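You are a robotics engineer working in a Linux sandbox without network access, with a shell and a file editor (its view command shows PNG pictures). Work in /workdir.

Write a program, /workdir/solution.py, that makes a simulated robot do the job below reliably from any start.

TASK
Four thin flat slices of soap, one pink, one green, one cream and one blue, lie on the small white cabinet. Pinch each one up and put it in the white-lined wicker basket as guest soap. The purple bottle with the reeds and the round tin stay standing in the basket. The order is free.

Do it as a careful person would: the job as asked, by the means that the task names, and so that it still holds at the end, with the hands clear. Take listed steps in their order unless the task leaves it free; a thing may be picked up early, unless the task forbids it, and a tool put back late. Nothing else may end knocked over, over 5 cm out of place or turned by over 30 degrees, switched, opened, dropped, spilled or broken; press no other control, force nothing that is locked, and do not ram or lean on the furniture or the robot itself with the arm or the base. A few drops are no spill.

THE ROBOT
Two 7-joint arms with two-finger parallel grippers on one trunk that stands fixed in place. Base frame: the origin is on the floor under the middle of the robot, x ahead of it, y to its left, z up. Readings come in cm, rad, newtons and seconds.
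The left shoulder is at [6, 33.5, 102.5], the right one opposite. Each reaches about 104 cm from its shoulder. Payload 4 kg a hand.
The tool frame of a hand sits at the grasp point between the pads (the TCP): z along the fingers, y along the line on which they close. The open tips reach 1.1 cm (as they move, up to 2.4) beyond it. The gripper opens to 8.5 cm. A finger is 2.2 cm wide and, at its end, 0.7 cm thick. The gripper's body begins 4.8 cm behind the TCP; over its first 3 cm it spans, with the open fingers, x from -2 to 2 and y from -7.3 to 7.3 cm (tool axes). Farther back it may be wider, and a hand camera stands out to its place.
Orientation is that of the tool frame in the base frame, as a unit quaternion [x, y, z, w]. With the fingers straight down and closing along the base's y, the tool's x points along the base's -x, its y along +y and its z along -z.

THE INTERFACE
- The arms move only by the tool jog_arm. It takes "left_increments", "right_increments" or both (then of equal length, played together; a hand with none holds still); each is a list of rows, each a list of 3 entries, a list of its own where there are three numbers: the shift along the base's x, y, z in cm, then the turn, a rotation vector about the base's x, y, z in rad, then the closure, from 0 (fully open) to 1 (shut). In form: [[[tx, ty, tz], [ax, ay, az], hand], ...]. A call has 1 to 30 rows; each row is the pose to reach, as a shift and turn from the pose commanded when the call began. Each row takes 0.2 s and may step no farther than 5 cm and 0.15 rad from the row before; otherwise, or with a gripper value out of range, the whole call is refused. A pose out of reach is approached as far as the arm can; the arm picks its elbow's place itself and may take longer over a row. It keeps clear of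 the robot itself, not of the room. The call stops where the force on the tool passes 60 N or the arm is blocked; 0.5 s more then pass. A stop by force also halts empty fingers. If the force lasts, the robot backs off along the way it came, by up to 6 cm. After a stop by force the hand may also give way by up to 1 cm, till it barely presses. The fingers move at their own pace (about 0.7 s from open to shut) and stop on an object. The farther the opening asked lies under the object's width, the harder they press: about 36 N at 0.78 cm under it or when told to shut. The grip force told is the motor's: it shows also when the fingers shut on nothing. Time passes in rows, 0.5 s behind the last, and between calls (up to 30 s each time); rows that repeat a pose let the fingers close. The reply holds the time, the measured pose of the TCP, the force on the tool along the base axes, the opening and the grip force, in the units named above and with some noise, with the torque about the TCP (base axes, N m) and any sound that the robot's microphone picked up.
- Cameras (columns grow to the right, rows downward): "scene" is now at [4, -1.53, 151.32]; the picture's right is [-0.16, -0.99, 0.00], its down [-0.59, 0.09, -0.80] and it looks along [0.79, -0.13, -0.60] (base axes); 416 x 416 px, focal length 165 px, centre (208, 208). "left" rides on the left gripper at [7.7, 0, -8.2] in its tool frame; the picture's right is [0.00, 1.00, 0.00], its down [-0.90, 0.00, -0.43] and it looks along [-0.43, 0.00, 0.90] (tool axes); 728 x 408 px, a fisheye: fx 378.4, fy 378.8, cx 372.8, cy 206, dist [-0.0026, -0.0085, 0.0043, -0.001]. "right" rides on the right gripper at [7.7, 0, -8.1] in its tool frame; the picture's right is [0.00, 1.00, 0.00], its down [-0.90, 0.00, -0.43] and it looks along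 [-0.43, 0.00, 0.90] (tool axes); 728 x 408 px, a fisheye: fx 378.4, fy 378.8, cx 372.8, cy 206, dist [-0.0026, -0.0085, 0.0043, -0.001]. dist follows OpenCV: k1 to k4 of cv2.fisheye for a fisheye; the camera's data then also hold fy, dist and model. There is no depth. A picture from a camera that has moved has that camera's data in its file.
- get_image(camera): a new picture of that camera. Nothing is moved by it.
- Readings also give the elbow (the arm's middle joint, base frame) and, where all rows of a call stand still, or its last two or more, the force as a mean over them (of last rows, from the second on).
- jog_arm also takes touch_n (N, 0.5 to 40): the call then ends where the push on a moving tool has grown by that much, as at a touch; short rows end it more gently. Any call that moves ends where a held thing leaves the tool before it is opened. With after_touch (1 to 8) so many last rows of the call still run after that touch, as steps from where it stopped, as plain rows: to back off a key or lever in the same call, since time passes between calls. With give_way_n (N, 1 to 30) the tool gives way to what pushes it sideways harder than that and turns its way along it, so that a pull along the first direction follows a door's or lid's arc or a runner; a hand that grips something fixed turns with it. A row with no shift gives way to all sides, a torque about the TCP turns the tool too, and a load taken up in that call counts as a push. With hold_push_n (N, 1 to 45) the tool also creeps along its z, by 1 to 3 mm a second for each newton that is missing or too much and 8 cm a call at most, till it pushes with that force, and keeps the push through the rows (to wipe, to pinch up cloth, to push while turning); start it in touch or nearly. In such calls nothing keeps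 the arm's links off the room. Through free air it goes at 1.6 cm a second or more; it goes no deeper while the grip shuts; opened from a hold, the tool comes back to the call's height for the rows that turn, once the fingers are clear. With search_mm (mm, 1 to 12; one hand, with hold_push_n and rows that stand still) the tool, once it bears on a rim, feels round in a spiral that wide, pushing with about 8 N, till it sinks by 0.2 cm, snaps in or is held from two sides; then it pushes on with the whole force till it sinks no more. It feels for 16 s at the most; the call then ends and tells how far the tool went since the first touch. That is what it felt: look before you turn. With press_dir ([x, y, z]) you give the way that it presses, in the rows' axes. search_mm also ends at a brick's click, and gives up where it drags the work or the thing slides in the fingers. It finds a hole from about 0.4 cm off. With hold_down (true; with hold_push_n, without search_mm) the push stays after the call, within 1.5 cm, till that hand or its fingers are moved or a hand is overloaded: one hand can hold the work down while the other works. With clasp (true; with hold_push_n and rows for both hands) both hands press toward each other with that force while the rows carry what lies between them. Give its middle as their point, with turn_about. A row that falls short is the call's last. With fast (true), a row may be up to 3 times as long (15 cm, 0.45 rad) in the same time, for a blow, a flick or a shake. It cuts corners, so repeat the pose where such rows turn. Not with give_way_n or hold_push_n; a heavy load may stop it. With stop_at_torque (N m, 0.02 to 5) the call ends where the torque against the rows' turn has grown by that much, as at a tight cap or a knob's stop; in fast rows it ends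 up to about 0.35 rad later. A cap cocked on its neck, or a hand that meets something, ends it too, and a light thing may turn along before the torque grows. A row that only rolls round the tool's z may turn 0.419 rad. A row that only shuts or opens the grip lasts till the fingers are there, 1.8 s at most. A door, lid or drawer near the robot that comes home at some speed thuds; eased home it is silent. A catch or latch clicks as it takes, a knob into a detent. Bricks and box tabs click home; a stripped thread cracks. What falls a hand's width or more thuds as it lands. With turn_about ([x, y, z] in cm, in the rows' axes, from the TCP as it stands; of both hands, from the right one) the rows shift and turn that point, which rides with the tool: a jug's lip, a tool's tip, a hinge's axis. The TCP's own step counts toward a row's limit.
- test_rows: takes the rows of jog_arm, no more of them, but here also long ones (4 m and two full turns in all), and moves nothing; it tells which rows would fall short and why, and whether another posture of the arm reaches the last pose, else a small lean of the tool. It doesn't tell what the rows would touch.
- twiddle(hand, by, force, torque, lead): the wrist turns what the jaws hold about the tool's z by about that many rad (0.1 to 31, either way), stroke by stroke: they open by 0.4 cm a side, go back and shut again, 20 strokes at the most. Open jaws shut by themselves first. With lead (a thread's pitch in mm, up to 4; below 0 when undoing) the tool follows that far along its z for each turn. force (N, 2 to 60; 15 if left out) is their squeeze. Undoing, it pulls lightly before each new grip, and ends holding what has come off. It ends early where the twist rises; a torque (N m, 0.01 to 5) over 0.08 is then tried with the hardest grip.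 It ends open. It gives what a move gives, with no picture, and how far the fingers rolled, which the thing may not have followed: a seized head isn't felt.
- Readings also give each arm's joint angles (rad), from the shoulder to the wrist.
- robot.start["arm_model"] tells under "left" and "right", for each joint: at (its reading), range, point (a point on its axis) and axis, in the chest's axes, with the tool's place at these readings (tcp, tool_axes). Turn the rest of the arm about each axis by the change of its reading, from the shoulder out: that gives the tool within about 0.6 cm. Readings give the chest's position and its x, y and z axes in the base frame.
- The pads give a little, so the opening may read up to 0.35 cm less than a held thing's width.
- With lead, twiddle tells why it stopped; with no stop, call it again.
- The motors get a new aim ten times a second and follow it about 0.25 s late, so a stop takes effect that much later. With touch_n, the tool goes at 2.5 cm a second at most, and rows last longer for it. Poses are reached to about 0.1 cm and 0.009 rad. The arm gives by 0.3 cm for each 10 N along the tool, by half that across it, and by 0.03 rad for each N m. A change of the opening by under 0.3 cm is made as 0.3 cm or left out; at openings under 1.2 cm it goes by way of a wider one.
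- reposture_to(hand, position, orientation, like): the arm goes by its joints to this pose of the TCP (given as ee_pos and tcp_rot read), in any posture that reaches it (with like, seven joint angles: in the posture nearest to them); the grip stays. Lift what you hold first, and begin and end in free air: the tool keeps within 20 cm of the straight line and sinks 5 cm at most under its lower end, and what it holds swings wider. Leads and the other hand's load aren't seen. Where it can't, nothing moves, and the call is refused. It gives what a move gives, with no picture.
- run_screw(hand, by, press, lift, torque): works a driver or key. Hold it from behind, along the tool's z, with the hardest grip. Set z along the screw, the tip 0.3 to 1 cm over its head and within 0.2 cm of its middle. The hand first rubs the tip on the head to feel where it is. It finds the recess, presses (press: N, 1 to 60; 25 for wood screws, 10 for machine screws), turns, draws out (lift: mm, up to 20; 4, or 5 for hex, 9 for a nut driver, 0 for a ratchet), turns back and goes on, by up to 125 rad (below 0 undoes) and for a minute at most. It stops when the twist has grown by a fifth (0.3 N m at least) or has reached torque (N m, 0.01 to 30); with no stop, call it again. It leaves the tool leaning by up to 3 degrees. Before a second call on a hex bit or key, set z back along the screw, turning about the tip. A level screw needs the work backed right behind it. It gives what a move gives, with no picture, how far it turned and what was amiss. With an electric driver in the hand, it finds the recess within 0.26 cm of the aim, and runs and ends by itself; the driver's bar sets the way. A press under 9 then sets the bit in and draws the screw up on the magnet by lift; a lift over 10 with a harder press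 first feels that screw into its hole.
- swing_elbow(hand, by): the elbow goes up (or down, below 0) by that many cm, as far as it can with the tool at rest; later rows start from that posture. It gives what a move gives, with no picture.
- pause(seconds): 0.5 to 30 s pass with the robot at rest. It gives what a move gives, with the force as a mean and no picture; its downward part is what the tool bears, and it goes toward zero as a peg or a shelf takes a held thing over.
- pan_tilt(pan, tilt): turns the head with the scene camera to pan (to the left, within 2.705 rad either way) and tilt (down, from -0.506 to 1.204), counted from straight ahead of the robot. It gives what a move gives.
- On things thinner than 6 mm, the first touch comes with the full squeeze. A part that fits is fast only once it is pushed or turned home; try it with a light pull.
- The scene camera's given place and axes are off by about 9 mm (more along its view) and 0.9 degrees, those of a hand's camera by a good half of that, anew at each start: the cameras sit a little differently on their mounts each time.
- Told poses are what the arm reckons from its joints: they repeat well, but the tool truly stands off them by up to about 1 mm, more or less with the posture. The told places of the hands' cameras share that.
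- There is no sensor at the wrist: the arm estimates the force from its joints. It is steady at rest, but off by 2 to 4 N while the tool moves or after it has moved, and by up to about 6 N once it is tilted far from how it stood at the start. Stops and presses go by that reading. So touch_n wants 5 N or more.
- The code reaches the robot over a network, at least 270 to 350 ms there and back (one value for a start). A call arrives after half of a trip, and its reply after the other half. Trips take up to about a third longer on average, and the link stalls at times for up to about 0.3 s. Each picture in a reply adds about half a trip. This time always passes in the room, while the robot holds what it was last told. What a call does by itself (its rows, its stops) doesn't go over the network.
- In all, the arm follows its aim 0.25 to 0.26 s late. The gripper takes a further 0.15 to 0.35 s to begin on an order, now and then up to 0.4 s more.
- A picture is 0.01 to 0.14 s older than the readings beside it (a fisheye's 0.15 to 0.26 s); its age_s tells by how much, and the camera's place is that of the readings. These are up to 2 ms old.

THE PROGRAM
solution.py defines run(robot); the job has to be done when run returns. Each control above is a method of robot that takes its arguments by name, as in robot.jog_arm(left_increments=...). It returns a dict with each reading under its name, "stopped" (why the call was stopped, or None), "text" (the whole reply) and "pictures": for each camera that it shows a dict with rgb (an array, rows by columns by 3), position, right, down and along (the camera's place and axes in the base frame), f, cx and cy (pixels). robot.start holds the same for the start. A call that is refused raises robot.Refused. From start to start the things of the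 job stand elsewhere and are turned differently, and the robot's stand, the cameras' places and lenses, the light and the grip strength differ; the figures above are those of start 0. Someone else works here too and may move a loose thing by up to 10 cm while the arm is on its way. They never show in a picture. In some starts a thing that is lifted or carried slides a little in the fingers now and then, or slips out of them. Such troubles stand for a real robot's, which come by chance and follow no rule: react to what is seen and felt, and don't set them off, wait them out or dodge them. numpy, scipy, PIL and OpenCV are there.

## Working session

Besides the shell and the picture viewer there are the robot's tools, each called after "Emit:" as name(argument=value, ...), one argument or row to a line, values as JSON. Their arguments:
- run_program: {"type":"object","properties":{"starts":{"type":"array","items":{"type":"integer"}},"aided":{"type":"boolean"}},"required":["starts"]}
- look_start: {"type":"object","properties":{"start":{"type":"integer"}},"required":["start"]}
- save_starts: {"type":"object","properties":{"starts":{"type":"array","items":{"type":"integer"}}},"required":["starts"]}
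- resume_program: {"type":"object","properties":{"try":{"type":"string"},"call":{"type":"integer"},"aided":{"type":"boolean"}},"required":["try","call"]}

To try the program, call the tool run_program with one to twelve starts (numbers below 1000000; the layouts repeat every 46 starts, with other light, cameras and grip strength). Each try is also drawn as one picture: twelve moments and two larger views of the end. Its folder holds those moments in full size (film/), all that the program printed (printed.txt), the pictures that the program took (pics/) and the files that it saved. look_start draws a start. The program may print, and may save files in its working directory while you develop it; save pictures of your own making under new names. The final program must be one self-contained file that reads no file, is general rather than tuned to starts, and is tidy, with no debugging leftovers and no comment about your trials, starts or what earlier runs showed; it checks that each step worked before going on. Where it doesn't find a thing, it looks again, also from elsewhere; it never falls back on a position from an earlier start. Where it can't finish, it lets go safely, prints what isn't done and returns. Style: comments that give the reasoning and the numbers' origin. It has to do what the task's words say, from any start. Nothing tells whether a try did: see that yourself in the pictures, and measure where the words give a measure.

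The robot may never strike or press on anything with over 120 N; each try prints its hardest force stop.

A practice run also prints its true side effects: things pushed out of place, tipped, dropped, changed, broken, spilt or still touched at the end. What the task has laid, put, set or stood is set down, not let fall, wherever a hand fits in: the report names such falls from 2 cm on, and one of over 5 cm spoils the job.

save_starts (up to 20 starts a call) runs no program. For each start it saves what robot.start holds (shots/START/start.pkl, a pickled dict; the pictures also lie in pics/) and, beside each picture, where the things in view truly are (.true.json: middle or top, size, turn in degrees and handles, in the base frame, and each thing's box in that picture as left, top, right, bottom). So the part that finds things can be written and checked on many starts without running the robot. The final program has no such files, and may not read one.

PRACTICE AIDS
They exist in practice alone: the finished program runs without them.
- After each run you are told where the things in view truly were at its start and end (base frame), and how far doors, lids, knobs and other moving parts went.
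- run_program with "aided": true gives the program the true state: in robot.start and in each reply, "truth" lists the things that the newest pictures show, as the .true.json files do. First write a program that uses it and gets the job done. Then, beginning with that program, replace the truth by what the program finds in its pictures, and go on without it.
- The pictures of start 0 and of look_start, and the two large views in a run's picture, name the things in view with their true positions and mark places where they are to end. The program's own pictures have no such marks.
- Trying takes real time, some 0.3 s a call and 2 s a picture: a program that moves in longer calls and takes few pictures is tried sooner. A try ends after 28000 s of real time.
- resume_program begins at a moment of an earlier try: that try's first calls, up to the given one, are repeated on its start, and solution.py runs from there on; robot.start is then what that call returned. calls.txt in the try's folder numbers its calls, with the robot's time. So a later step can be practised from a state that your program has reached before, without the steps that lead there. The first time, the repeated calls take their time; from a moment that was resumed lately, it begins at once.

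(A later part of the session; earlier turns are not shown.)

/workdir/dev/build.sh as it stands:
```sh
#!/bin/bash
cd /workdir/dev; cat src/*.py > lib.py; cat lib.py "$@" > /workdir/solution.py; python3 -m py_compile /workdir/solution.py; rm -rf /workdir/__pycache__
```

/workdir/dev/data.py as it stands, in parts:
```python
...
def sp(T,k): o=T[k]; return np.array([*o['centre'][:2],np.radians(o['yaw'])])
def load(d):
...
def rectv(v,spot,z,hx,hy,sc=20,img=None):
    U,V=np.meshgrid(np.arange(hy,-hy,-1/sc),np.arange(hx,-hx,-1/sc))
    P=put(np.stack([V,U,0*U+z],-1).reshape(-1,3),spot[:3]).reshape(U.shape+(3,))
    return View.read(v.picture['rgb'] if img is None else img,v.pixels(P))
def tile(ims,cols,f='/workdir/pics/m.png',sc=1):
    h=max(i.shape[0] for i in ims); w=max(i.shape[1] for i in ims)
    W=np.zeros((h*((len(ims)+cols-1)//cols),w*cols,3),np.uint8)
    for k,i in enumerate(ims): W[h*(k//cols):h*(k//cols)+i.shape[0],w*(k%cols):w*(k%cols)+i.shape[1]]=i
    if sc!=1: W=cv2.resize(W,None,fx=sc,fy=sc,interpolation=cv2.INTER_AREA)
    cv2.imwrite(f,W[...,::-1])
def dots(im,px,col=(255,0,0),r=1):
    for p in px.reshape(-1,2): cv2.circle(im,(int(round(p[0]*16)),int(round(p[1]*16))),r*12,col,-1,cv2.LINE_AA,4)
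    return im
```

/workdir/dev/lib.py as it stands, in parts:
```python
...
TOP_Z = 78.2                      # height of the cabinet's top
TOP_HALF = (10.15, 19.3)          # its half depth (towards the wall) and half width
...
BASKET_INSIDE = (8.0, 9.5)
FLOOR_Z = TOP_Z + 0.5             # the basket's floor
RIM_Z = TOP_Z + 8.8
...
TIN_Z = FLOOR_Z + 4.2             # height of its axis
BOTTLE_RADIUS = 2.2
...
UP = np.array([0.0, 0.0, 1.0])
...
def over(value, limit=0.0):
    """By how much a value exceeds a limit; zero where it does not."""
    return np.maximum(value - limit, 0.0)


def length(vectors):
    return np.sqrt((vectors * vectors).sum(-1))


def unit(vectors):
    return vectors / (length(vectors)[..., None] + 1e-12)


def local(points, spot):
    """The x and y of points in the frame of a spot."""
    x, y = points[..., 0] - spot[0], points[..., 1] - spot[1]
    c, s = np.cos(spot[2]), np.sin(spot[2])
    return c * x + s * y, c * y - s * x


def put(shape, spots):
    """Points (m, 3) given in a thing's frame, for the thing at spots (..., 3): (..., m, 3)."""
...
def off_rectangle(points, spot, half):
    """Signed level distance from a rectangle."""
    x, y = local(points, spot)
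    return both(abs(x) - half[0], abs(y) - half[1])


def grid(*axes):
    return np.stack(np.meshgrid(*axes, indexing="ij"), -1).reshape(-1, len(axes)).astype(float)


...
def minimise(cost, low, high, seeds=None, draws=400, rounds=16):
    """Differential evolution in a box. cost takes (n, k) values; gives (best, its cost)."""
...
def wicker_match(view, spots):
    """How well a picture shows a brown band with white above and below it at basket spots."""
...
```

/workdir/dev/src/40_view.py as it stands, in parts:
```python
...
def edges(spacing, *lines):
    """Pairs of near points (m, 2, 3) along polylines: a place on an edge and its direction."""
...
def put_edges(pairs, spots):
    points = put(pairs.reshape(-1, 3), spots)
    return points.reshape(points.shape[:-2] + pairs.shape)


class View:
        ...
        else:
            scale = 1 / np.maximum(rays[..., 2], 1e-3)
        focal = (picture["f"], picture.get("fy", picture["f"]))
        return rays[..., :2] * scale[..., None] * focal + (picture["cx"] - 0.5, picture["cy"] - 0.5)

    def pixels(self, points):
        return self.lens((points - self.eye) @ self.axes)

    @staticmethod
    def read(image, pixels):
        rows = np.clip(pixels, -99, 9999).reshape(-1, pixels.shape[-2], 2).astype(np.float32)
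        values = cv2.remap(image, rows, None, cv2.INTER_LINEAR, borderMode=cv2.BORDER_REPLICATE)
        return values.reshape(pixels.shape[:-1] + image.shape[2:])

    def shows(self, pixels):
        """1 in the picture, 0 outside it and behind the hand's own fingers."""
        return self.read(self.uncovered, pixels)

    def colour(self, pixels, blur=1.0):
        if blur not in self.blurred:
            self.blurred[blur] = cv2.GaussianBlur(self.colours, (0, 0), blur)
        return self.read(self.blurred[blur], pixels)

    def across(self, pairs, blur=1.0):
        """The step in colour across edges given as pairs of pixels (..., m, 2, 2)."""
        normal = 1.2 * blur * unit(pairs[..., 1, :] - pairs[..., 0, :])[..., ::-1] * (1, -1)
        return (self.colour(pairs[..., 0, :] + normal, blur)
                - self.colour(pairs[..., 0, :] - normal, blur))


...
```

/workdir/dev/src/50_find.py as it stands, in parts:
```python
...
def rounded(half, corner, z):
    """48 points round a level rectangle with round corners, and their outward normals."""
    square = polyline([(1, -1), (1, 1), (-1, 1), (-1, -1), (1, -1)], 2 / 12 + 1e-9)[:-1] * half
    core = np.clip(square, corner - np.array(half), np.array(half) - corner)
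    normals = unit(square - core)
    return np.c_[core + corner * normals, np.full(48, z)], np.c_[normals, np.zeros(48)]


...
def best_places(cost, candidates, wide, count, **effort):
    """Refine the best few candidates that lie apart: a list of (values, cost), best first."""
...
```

View /workdir/pics/m.png

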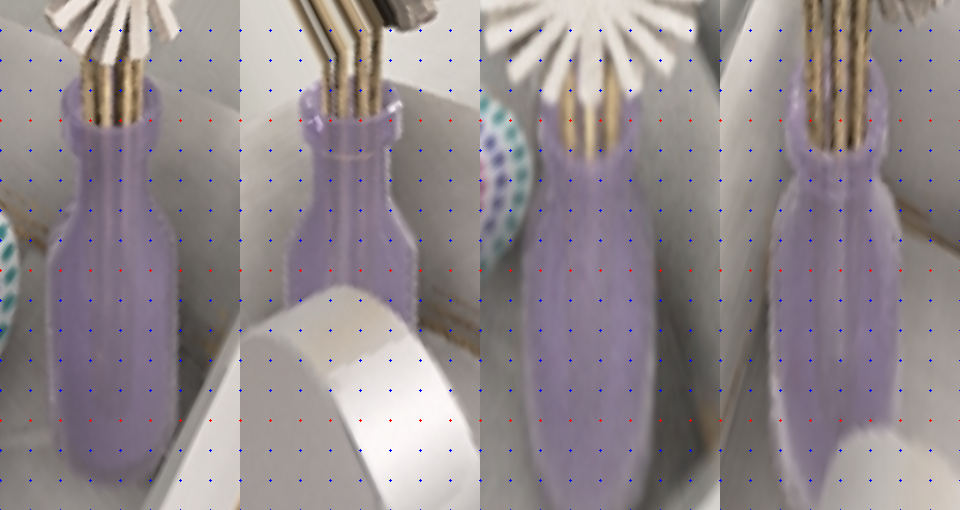

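```bash
cd /workdir/dev && cat >> src/50_find.py <<'E'
def contrast(steps):
    """0 to 1 for steps in colour. It saturates, so that one harsh edge cannot outweigh many
    faint ones; hue counts double, as the things are pale."""
    return np.tanh(length(steps * (1, 2, 2)) / 0.12)


def basket_cover(view, basket):
    """Mask of the picture that the basket covers."""
    return view.mask(put(np.vstack([rounded((7.8, 9.3), 1.5, TOP_Z)[0],
                                    rounded((8.9, 10.4), 2.5, RIM_Z - 0.3)[0]]), basket))


def basket_hollow(view, basket):
    """Mask of the picture that shows the basket's inside."""
    return view.mask(put(rounded((8.2, 9.7), 2.0, RIM_Z - 0.2)[0], basket))


def fit_basket(views, spot):
    """The basket's spot to about 2 mm, from the outline of its rolled rim; and the match."""
    middle, outward = rounded((8.45, 10.0), 2.3, RIM_Z - 0.45)
    along = np.cross(UP, outward)
    outlines = []
    for view in views:
        eye = np.r_[local(view.eye, spot), view.eye[2]]
        grazed = unit(np.cross(along, eye - middle))
        grazed *= 0.45 * np.sign((grazed * (UP + 0.2 * outward)).sum(1, keepdims=True))
        outlines.append(np.stack([middle + grazed, middle + grazed + 0.05 * along], 1))

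    def cost(spots, blur):
        match = seen = 0.0
        for view, outline in zip(views, outlines):
            pairs = view.pixels(put_edges(outline, spots))
            match += (view.shows(pairs[:, :, 0]) * contrast(view.across(pairs, blur))).sum(1)
            seen += view.shows(pairs[:, :, 0]).sum(1)
        return -match / (seen + 4)

    for blur, wide in ((2.5, np.array([1.0, 1.0, 0.1])), (1.2, np.array([0.3, 0.3, 0.03]))):
        spot, best = minimise(lambda spots: cost(spots, blur), spot - wide, spot + wide,
                              spot[None], draws=300, rounds=6)
    return spot, -best


def find_top(views, basket):
    """The spot of the cabinet's top, which is lighter than all around it; and the match."""
    corners = np.array([(1, 1, 0), (1, -1, 0), (-1, -1, 0), (-1, 1, 0), (1, 1, 0)])
    outline = edges(2.0, corners * (*TOP_HALF, 0) + TOP_Z * UP)
    masks = [view.uncovered * (1 - basket_cover(view, basket)) for view in views]

    def cost(spots, blur):
        total = 0.0
        for view, mask in zip(views, masks):
            pairs = view.pixels(put_edges(outline, spots))
            lighter = np.tanh(view.across(pairs, blur)[..., 0] / -0.1)
            total -= (view.read(mask, pairs[:, :, 0]) * lighter).mean(1) / len(views)
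        return total

    shifts = grid(np.arange(-4, 4.1, 0.8), np.arange(-12, 12.1, 0.8), np.arange(-0.5, 0.51, 0.04))
    spots = put(shifts, basket) + (0, 0, basket[2])
    spot = best_places(lambda spots: cost(spots, 3.0), spots, (1, 1, 0.05), 3, draws=100, rounds=4)[0][0]
    wide = np.array([0.5, 0.5, 0.03])
    spot, best = minimise(lambda spots: cost(spots, 1.5), spot - wide, spot + wide, draws=100, rounds=5)
    return spot, -best


def find_bottle(views, basket):
    """The purple bottle's spot in the basket, from the hue step at its sides; and the match."""
    heights = FLOOR_Z + np.array([1.0, 2.5, 4.0, 5.5, 8.0, 9.0, 10.3])
    radii = np.array([2.1, 2.1, 2.1, 2.1, 1.2, 1.2, 1.55])[:, None]

    def cost(places):
        axis, total = put(heights[:, None] * UP, np.c_[places, 0 * places[:, 0]]), 0.0
        for view in views:
            sideways = unit(np.cross(UP, view.eye - axis))
            for side in (-1, 1):
                inner, outer = (view.pixels(axis + side * (radii + by) * sideways)
                                for by in (-0.3, 0.3))
                # Against white the bottle is 0.07 redder and 0.14 less yellow.
                purple = (view.colour(inner, 2.5) - view.colour(outer, 2.5)) @ (0, 1, -0.5)
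                total -= (view.shows(inner) * np.clip(purple / 0.14, -1, 1)).mean(1)
        return total / (2 * len(views))

    places = put(grid(np.arange(-6, 6.1, 0.5), np.arange(-7.5, 7.6, 0.5), (0,)), basket)[:, :2]
    place, best = best_places(cost, places, np.array([0.5, 0.5]), 1, draws=50, rounds=3)[0]
    return np.r_[place, 0.0], -best


def tin_match(views, masks, spots, blur):
    """How well the pictures show the two round edges of the tin at spots."""
    turn = np.linspace(0, 2 * np.pi, 20, endpoint=False)[:, None] + (0, 0.01)
    outward = np.tile(np.stack([np.cos(turn), 0 * turn, np.sin(turn)], -1), (2, 1, 1))
    face = np.repeat([(0, -1, 0), (0, 1, 0)], 20, 0)
    rims = put_edges(4.2 * outward + 1.35 * face[:, None] + TIN_Z * UP, spots)
    normals = put(np.vstack([outward[:, 0], face]), spots * (0, 0, 1)).reshape(len(spots), 2, -1, 3)
    match = seen = 0.0
    for view, mask in zip(views, masks):
        pairs = view.pixels(rims)
        facing = (normals * (view.eye - rims[:, None, :, 0])).sum(-1).max(1) > 0
        visible = facing * view.read(mask, pairs[:, :, 0])
        match += (visible * contrast(view.across(pairs, blur))).sum(1)
        seen += visible.sum(1) + 3
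    return match / seen


def find_tin(views, basket, bottle):
    """The spot of the tin, searched for all over the basket's floor; and the match."""
    masks = [view.uncovered * basket_hollow(view, basket) for view in views]
    spots = put(grid(np.arange(-6.3, 6.4, 0.7), np.arange(-7.7, 7.8, 0.7),
                     np.arange(-0.5, 0.5, 0.05) * np.pi), basket) + (0, 0, basket[2])
    corners = put(grid((-4, 0, 4), (-1, 1), (0,)), spots)
    spots = spots[(off_rectangle(corners, basket, BASKET_INSIDE).max(1) < 0)
                  & (length(corners[..., :2] - bottle[:2]).min(1) > BOTTLE_RADIUS)]
    wide = np.array([0.7, 0.7, 0.15])
    rough = best_places(lambda spots: -tin_match(views, masks, spots, 2.5), spots, wide, 3,
                        draws=50, rounds=3)
    spot, best = min((minimise(lambda spots: -tin_match(views, masks, spots, 1.2), spot - wide / 2,
                               spot + wide / 2, spot[None], draws=100, rounds=4)
                      for spot, _ in rough), key=lambda found: found[1])
    return spot, -best


E
python3 - <<'E'
s=open('/workdir/dev/src/40_view.py').read()
s=s.replace('''    @staticmethod
    def read(''','''    def mask(self, points):
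        """1 where a convex solid through the points lies in the picture, else 0."""
        hull = cv2.convexHull(np.round(self.pixels(points)).astype(np.int32))
        return cv2.fillConvexPoly(np.zeros_like(self.uncovered), hull, 1)

    @staticmethod
    def read(''')
open('/workdir/dev/src/40_view.py','w').write(s)
E
./build.sh; cat > t.py <<'E'
from data import *
import time
for n in (0,2,5,9,10,25,28,31):
    S=load(f'008_start{n}'); T=S[-1]['truth']; V=[s['v'] for s in S[2:]]; tb=sp(T,'basket')
    t=[time.time()]
    b,m=fit_basket(V,tb+(.5,-.4,.04)); t.append(time.time())
    tp,mt=find_top(V,b); t.append(time.time())
    bo,mb=find_bottle(V,b); t.append(time.time())
    ti,mi=find_tin(V[2:],b,bo); t.append(time.time())
    print(n,'basket',b-tb,'%.2f'%m,'top',tp,'%.2f'%mt,'bottle',(bo-sp(T,'bottle'))[:2],'%.2f'%mb,'tin',ti-sp(T,'tin'),'%.2f'%mi,np.diff(t))
    print('     single',*[np.r_[(lambda r:(r[0]-tb,r[1]))(fit_basket([v],tb+(.3,.3,0)))] for v in V[2:]])
E
python3 t.py
```

```text
0 basket [-0.04  0.04  0.  ] 0.73 top [73.49 -0.28  0.  ] 0.49 bottle [-0.05  0.32] 0.46 tin [-0.11  0.15 -0.  ] 0.73 [0.17 0.88 0.02 0.29]
     single [-0.25  0.08  0.02  0.7 ] [-0.55  0.18  0.02  0.82] [0.16 0.25 0.01 0.63] [-0.03 -0.22  0.    0.8 ] [-0.08  0.02  0.    0.8 ]
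2 basket [ 0.38 -0.07  0.  ] 0.72 top [83.92 -0.53 -0.01] 0.58 bottle [0.03 0.06] 0.50 tin [ 0.05 -0.05  0.02] 0.75 [0.16 0.86 0.02 0.28]
     single [-0.06  0.06  0.01  0.72] [ 0.34 -0.03 -0.03  0.73] [ 0.18 -0.01  0.01  0.7 ] [ 0.61 -0.36 -0.02  0.65] [ 0.57 -0.05 -0.05  0.74]
5 basket [0.2  0.07 0.01] 0.67 top [78.84  4.53 -0.  ] 0.53 bottle [0.07 0.14] 0.48 tin [0.01 0.11 0.  ] 0.69 [0.15 0.84 0.02 0.28]
     single [-0.45 -0.35 -0.    0.76] [0.48 0.04 0.   0.72] [ 0.13  0.12 -0.    0.77] [ 0.34 -0.18 -0.01  0.73] [ 0.28 -0.03 -0.01  0.77]
9 basket [ 0.34 -0.07 -0.01] 0.67 top [78.86 -5.56  0.  ] 0.56 bottle [ 0.14 -0.09] 0.50 tin [ 0.11 -0.05  0.02] 0.74 [0.15 0.86 0.02 0.29]
     single [ 0.11 -0.06 -0.02  0.73] [0.47 0.13 0.01 0.69] [ 0.33 -0.1  -0.01  0.73] [ 0.43 -0.22 -0.01  0.67] [ 0.42  0.16 -0.02  0.69]
10 basket [ 0.09 -0.04 -0.  ] 0.69 top [63.69  4.54 -0.  ] 0.56 bottle [-0.05 -0.04] 0.51 tin [-0.04 -0.   -0.  ] 0.76 [0.16 0.85 0.02 0.29]
     single [-0.05 -0.03  0.01  0.64] [-0.11 -0.07  0.01  0.79] [ 0.1  -0.04 -0.    0.73] [ 0.96 -0.26 -0.07  0.65] [ 1.05 -0.03 -0.05  0.64]
25 basket [0.15 0.19 0.03] 0.65 top [59.7  59.13  0.79] 0.53 bottle [0.02 0.22] 0.48 tin [0.14 0.22 0.01] 0.73 [0.16 0.95 0.02 0.3 ]
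     single [0.12 0.12 0.02 0.71] [ 0.48  0.43 -0.    0.73] [0.5  0.51 0.01 0.73] [ 1.06  0.84 -0.01  0.64] [ 1.02  1.02 -0.    0.68]
28 basket [ 0.35 -0.23 -0.01] 0.71 top [83.84 -0.6  -0.  ] 0.53 bottle [ 0.12 -0.13] 0.46 tin [ 0.13 -0.12  0.01] 0.68 [0.16 0.96 0.03 0.31]
     single [ 0.21 -0.15 -0.02  0.69] [-0.03  0.26 -0.01  0.79] [ 0.24 -0.21 -0.02  0.62] [-0.08 -0.02  0.    0.69] [ 0.02 -0.14 -0.01  0.74]
31 basket [ 0.22 -0.09 -0.01] 0.70 top [83.76 -0.45 -0.01] 0.55 bottle [0.09 0.05] 0.48 tin [ 0.12 -0.01  0.  ] 0.72 [0.17 0.98 0.03 0.32]
     single [-0.12 -0.3  -0.03  0.68] [-0.23 -0.18  0.02  0.73] [ 0.09 -0.05 -0.01  0.78] [0.06 0.15 0.   0.71] [ 0.32 -0.02 -0.01  0.77]
```

```bash
cd /workdir/dev && cat > t.py <<'E'
from data import *
ims=[]
for n,i in ((10,-1),(10,-2),(25,-1),(2,-1),(9,-2),(0,-4)):
    S=load(f'008_start{n}'); T=S[-1]['truth']; tb=sp(T,'basket'); v=S[i]['v']
    im=rectv(v,tb,RIM_Z-.3,11,12.5,22).copy()
    p=rounded((8.9,10.45),2.75,0)[0]; dots(im,np.c_[(12.5-p[:,1])*22,(11-p[:,0])*22]); ims.append(im)
tile(ims,3)
E
python3 t.py
```

```text
(no output)
```

View /workdir/pics/m.png

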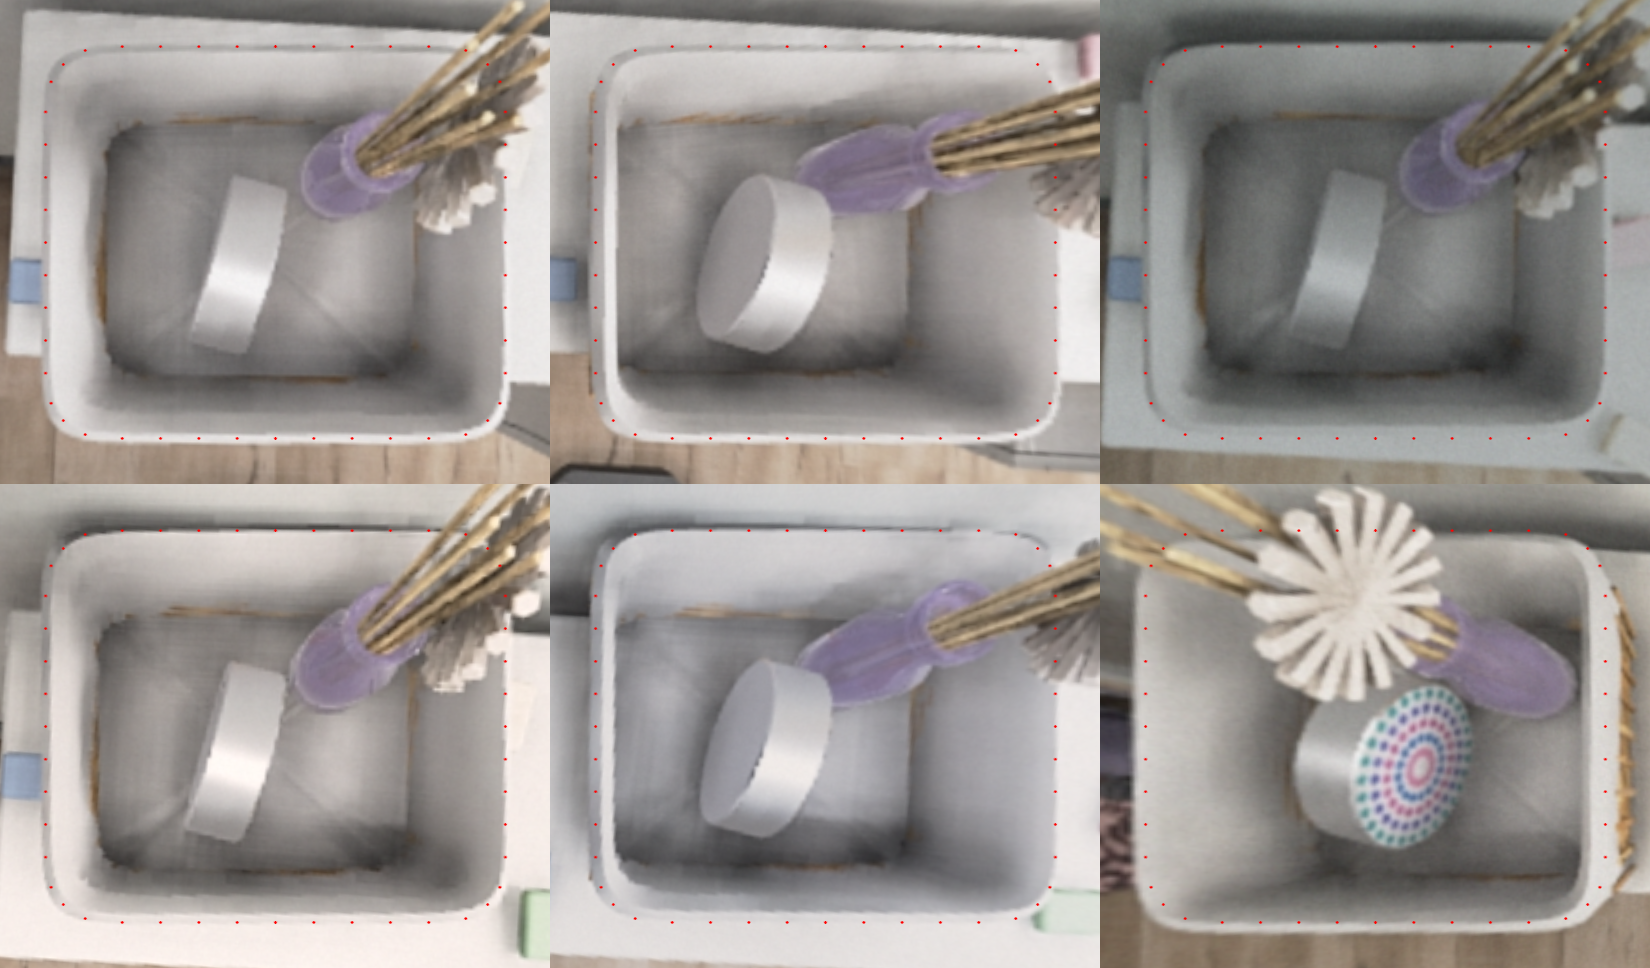

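```bash
cd /workdir/dev && cat > t.py <<'E'
from data import *
D=[]
for n in (0,2,5,9,10,25,28,31):
    S=load(f'008_start{n}'); D.append(([s['v'] for s in S[2:]],sp(S[-1]['truth'],'basket')))
# profiles across rim / crease / wicker top, for each side
def sharp(v,pairs,blur):
    a=length(v.across(pairs,blur)*(1,2,2)); b=length(v.across(pairs,2*blur)*(1,2,2)); return np.tanh(over(2*a-b)/.08)
offs=np.arange(-.8,.81,.1)
print(offs)
for name in('rim','crease','wicker'):
  R={k:[] for k in range(4)}
  for V,b in D:
    for v in V:
        eye=np.r_[local(v.eye,b),v.eye[2]]; rows=[]
        for o in offs:
            if name=='rim':
                m,out=rounded((8.45+o,10+o),2.3,RIM_Z-.45); al=np.cross(UP,out); g=unit(np.cross(al,eye-m)); g*=.45*np.sign((g*(UP+.2*out)).sum(1,keepdims=True)); m=m+g
                pr=v.pixels(put_edges(np.stack([m,m+.05*al],1),b)); val=sharp(v,pr,1.2); w=v.shows(pr[:,0])
            elif name=='crease':
                m,out=rounded((7.3+o,8.8+o),1.5,FLOOR_Z); c=[v.colour(v.pixels(put(m+k*.35*out,b))) for k in(-1,0,1)]
                val=np.tanh(np.minimum((c[1]-c[0])@(-1,0,1),(c[1]-c[2])@(-1,0,1))/.1); w=v.read(basket_hollow(v,b)*v.uncovered,v.pixels(put(m,b)))
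            else:
                m,out=rounded((8.5,10),2,TOP_Z+5.1+o); al=np.cross(UP,out); pr=v.pixels(put_edges(np.stack([m,m+.05*al],1),b)); val=np.tanh(abs(v.across(pr,1.2)[:,2])/.3); w=v.shows(pr[:,0])*((unit(eye-m)*out).sum(1)>.25)
            rows.append((val*w,w))
        rows=np.array(rows)
        for k in range(4): R[k].append(rows[:,:,12*k+2:12*k+11].sum(2))
  for k in range(4): r=np.sum(R[k],0); print(name,['+x','+y','-x','-y'][k],r[:,0]/(r[:,1]+1e-6))
E
python3 t.py
```

```text
[-0.8 -0.7 -0.6 -0.5 -0.4 -0.3 -0.2 -0.1 -0.   0.1  0.2  0.3  0.4  0.5  0.6  0.7  0.8]
rim +x [0.26 0.31 0.34 0.31 0.28 0.29 0.34 0.46 0.57 0.66 0.67 0.69 0.64 0.53 0.51 0.53 0.49]
rim +y [0.22 0.15 0.14 0.2  0.26 0.35 0.46 0.56 0.62 0.69 0.74 0.75 0.6  0.43 0.31 0.21 0.17]
rim -x [0.17 0.18 0.22 0.34 0.43 0.49 0.45 0.46 0.47 0.49 0.45 0.36 0.28 0.2  0.23 0.21 0.18]
rim -y [0.2  0.21 0.2  0.2  0.2  0.25 0.36 0.47 0.58 0.59 0.53 0.48 0.45 0.4  0.31 0.21 0.16]
crease +x [-0.3  -0.31 -0.32 -0.34 -0.36 -0.37 -0.36 -0.35 -0.32 -0.29 -0.28 -0.3  -0.32 -0.34 -0.36 -0.38 -0.43]
crease +y [-0.35 -0.41 -0.47 -0.49 -0.49 -0.45 -0.4  -0.33 -0.27 -0.28 -0.35 -0.43 -0.47 -0.48 -0.51 -0.56 -0.59]
crease -x [-0.6  -0.61 -0.56 -0.42 -0.2   0.07  0.17  0.04 -0.24 -0.55 -0.7  -0.74 -0.75 -0.74 -0.74 -0.73 -0.73]
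crease -y [-0.29 -0.28 -0.3  -0.38 -0.52 -0.65 -0.73 -0.76 -0.73 -0.59 -0.37 -0.14 -0.   -0.04 -0.16 -0.3  -0.4 ]
wicker +x [0. 0. 0. 0. 0. 0. 0. 0. 0. 0. 0. 0. 0. 0. 0. 0. 0.]
wicker +y [0.42 0.41 0.39 0.36 0.32 0.28 0.24 0.2  0.17 0.15 0.13 0.11 0.09 0.07 0.05 0.04 0.03]
wicker -x [0.33 0.37 0.41 0.45 0.48 0.49 0.49 0.48 0.46 0.43 0.39 0.34 0.3  0.25 0.21 0.17 0.13]
wicker -y [0.54 0.54 0.54 0.52 0.5  0.46 0.43 0.38 0.34 0.3  0.26 0.22 0.19 0.16 0.13 0.11 0.09]
```

```bash
cd /workdir/dev && cat > t.py <<'E'
from data import *
from scipy.optimize import minimize
D=[]
for n in (0,2,5,9,10,25,28,31):
    S=load(f'008_start{n}'); D.append(([s['v'] for s in S[2:]],sp(S[-1]['truth'],'basket')))
def sharp(v,pairs,blur):
    a=length(v.across(pairs,blur)*(1,2,2)); b=length(v.across(pairs,2*blur)*(1,2,2)); return np.tanh(over(2*a-b)/.08)
def outline(v,b,p):
    eye=np.r_[local(v.eye,b),v.eye[2]]
    m,out=rounded((p[0],p[1]),p[2],RIM_Z+p[3]); m=m+(p[5],p[6],0); m[:,2]+=p[7]*m[:,0]/8+p[8]*m[:,1]/10; al=np.cross(UP,out); g=unit(np.cross(al,eye-m)); g*=p[4]*np.sign((g*(UP+p[9]*out)).sum(1,keepdims=True)); m=m+g
    return np.stack([m,m+.05*al],1)
def score(V,O,spots,blur=1.2):
    a=s=0
    for v,o in zip(V,O):
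        pr=v.pixels(put_edges(o,spots)); w=v.shows(pr[:,:,0]); a+=(w*sharp(v,pr,blur)).sum(1); s+=w.sum(1)
    return a/(s+4)
def ev(p):
    E=[];E1=[]
    for V,b in D:
        O=[outline(v,b,p) for v in V]; w=np.array([1,1,.1])
        E.append(minimise(lambda s:-score(V,O,s),b-w,b+w,draws=1000,rounds=8)[0]-b)
        for v,o in list(zip(V,O))[2:]: E1.append(minimise(lambda s:-score([v],[o],s),b-w,b+w,draws=1000,rounds=8)[0]-b)
    print(np.array(E).T); E1=np.array(E1); print('single rms',np.sqrt((E1**2).mean(0)),'max',abs(E1).max(0))
p0=np.array([8.45,10,2.3,-.45,.45,0,0,0,0,.2]); ev(p0)
for free in ([0,1,2,3,4,9],list(range(10))):
    def full(q): p=p0.copy(); p[free]=q; return p
    f=lambda q:-np.mean([score(V,[outline(v,b,full(q)) for v in V],b[None])[0] for V,b in D])
    r=minimize(f,p0[free],method='Nelder-Mead',options=dict(maxfev=600,initial_simplex=np.vstack([p0[free],p0[free]+.25*np.eye(len(free))]))); print(f(p0[free]),r.fun,full(r.x)); ev(full(r.x))
E
python3 t.py
```

```text
[[-0.06  0.33  0.31  0.32  0.07  0.36  0.33  0.24]
 [ 0.26 -0.06  0.13  0.25 -0.03  0.55 -0.22  0.01]
 [ 0.01 -0.01  0.02 -0.   -0.    0.   -0.01 -0.03]]
single rms [0.34 0.33 0.01] max [1.   0.92 0.03]
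-0.5383871725486769 -0.5866214184692553 [ 8.58 10.05  2.44 -0.43  0.44  0.    0.    0.    0.    0.11]
[[ 0.06  0.38  0.49  0.13  0.17 -0.01  0.19  0.53]
 [ 0.2  -0.04  0.03  0.13 -0.02 -0.02 -0.23 -0.05]
 [ 0.   -0.01 -0.01 -0.01 -0.   -0.01 -0.   -0.01]]
single rms [0.34 0.21 0.01] max [0.65 0.55 0.03]
-0.5383871725486769 -0.611514034622811 [ 8.46 10.15  2.25 -0.58  0.57 -0.03 -0.02  0.07  0.07  0.14]
[[ 0.03  0.02  0.51  0.15 -0.02  0.44  0.17  0.01]
 [ 0.03 -0.03  0.13  0.05 -0.    0.51 -0.15 -0.03]
 [-0.    0.   -0.01 -0.02 -0.   -0.01 -0.   -0.01]]
single rms [0.32 0.21 0.01] max [0.68 0.49 0.03]
```

```bash
cd /workdir/dev && python3 - <<'E'
s=open('t.py').read()
s=s[:s.index('def ev(p)')]+'''
def crease(V,b,spots):
    m,out=rounded((7.15,8.9),1.5,FLOOR_Z); a=s=0
    for v in V:
        c=[v.colour(v.pixels(put(m+k*.35*out,spots)))@(-1,0,1) for k in(-1,0,1)]
        val=np.tanh(over(np.minimum(c[1]-c[0],c[1]-c[2]))/.05); w=v.read(v.hol,v.pixels(put(m,spots))); a+=(w*val).sum(1); s+=w.sum(1)
    return a/(s+4)
def foot(V,b,spots,h,z,sgn):
    m,out=rounded(h,1.5,TOP_Z+z); al=np.cross(UP,out); a=s=0
    for v in V:
        eye=np.r_[local(v.eye,b),v.eye[2]]
        pr=v.pixels(put_edges(np.stack([m,m+.05*al],1),spots)); val=np.tanh(sgn*v.across(pr,2.)[...,2]/.3); w=v.shows(pr[:,:,0])*((unit(eye-m)*out).sum(1)>.3); a+=(w*val).sum(1); s+=w.sum(1)
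    return a/(s+4)
for o in np.arange(-.5,.8,.1): print('%.1f'%o,np.mean([[foot(V,b,b[None],(7.8+o,9.3+o),0,-1)[0],foot(V,b,b[None],(8.5,10),4.5+o,1)[0]] for V,b in D],0))
p=np.array([8.46,10.15,2.25,-.55,.55,0,0,0,0,.14])
for V,b in D:
    for v in V: v.hol=basket_hollow(v,b)*v.uncovered
for W in ((1,0,0,0,0),(0,1,0,0,0),(0,0,1,0,0),(0,0,0,1,0),(0,0,0,0,1),(1,.1,0,0,0),(1,0,1,0,0),(1,.1,1,0,0),(1,0,0,.5,.5),(1,0,1,.5,.5)):
    E=[]
    for V,b in D:
        O=[outline(v,b,p) for v in V]; w=np.array([1,1,.1])
        F=[lambda s:score(V,O,s),lambda s:sum(wicker_match(v,s) for v in V),lambda s:crease(V,b,s),lambda s:foot(V,b,s,(7.9,9.4),0,-1),lambda s:foot(V,b,s,(8.5,10),4.6,1)]
        E.append(minimise(lambda s:-sum(k*f(s) for k,f in zip(W,F) if k),b-w,b+w,draws=500,rounds=8)[0]-b)
    E=np.array(E); print(W,'mean',E.mean(0),'rms',np.sqrt((E**2).mean(0)),'max',abs(E).max(0))
'''
open('t.py','w').write(s)
E
python3 t.py
```

```text
-0.5 [-0.41 -0.18]
-0.4 [-0.47 -0.23]
-0.3 [-0.5  -0.28]
-0.2 [-0.5  -0.33]
-0.1 [-0.47 -0.37]
-0.0 [-0.43 -0.41]
0.1 [-0.38 -0.44]
0.2 [-0.32 -0.47]
0.3 [-0.27 -0.48]
0.4 [-0.22 -0.49]
0.5 [-0.18 -0.49]
0.6 [-0.14 -0.48]
0.7 [-0.1  -0.46]
(1, 0, 0, 0, 0) mean [ 0.2   0.06 -0.01] rms [0.29 0.2  0.01] max [0.52 0.49 0.02]
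(0, 1, 0, 0, 0) mean [ 0.09 -0.08 -0.02] rms [0.16 0.14 0.02] max [0.32 0.23 0.04]
(0, 0, 1, 0, 0) mean [ 0.18 -0.34 -0.03] rms [0.23 0.41 0.04] max [0.41 0.63 0.07]
(0, 0, 0, 1, 0) mean [-0.7  -0.59 -0.01] rms [0.95 0.94 0.06] max [1.   1.   0.09]
(0, 0, 0, 0, 1) mean [-0.93 -0.61  0.  ] rms [0.94 0.89 0.05] max [1.  1.  0.1]
(1, 0.1, 0, 0, 0) mean [ 0.08 -0.01 -0.01] rms [0.16 0.09 0.01] max [0.35 0.18 0.03]
(1, 0, 1, 0, 0) mean [ 0.21  0.05 -0.01] rms [0.3  0.19 0.01] max [0.51 0.47 0.02]
(1, 0.1, 1, 0, 0) mean [ 0.14 -0.   -0.01] rms [0.2  0.11 0.02] max [0.41 0.2  0.04]
(1, 0, 0, 0.5, 0.5) mean [-0.88 -0.43 -0.  ] rms [0.88 0.6  0.03] max [1.   1.   0.06]
(1, 0, 1, 0.5, 0.5) mean [-0.64 -0.37 -0.01] rms [0.71 0.51 0.04] max [1.   1.   0.08]
```

```bash
cd /workdir/dev && sed -i 's/foot(V,b,s,(7.9,9.4),0,-1)/foot(V,b,s,(7.55,9.05),0,1)/; s/foot(V,b,s,(8.5,10),4.6,1)/foot(V,b,s,(8.5,10),4.95,-1)/; /^for o in np.arange/d; s/for W in .*/for W in ((0,0,0,1,0),(0,0,0,0,1),(0,0,0,1,1),(1,0,0,1,1),(1,0,0,.5,.5),(1,.2,0,0,0)):/' t.py && python3 t.py
```

```text
(0, 0, 0, 1, 0) mean [ 0.2  -0.08 -0.  ] rms [0.23 0.2  0.01] max [0.45 0.32 0.01]
(0, 0, 0, 0, 1) mean [ 0.08 -0.07 -0.02] rms [0.14 0.16 0.03] max [0.31 0.25 0.04]
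(0, 0, 0, 1, 1) mean [ 0.14 -0.06 -0.02] rms [0.18 0.16 0.02] max [0.39 0.29 0.03]
(1, 0, 0, 1, 1) mean [ 0.12 -0.02 -0.01] rms [0.17 0.09 0.01] max [0.39 0.2  0.03]
(1, 0, 0, 0.5, 0.5) mean [ 0.13 -0.01 -0.01] rms [0.19 0.09 0.01] max [0.4  0.18 0.03]
(1, 0.2, 0, 0, 0) mean [ 0.08 -0.02 -0.01] rms [0.15 0.09 0.01] max [0.34 0.17 0.03]
```

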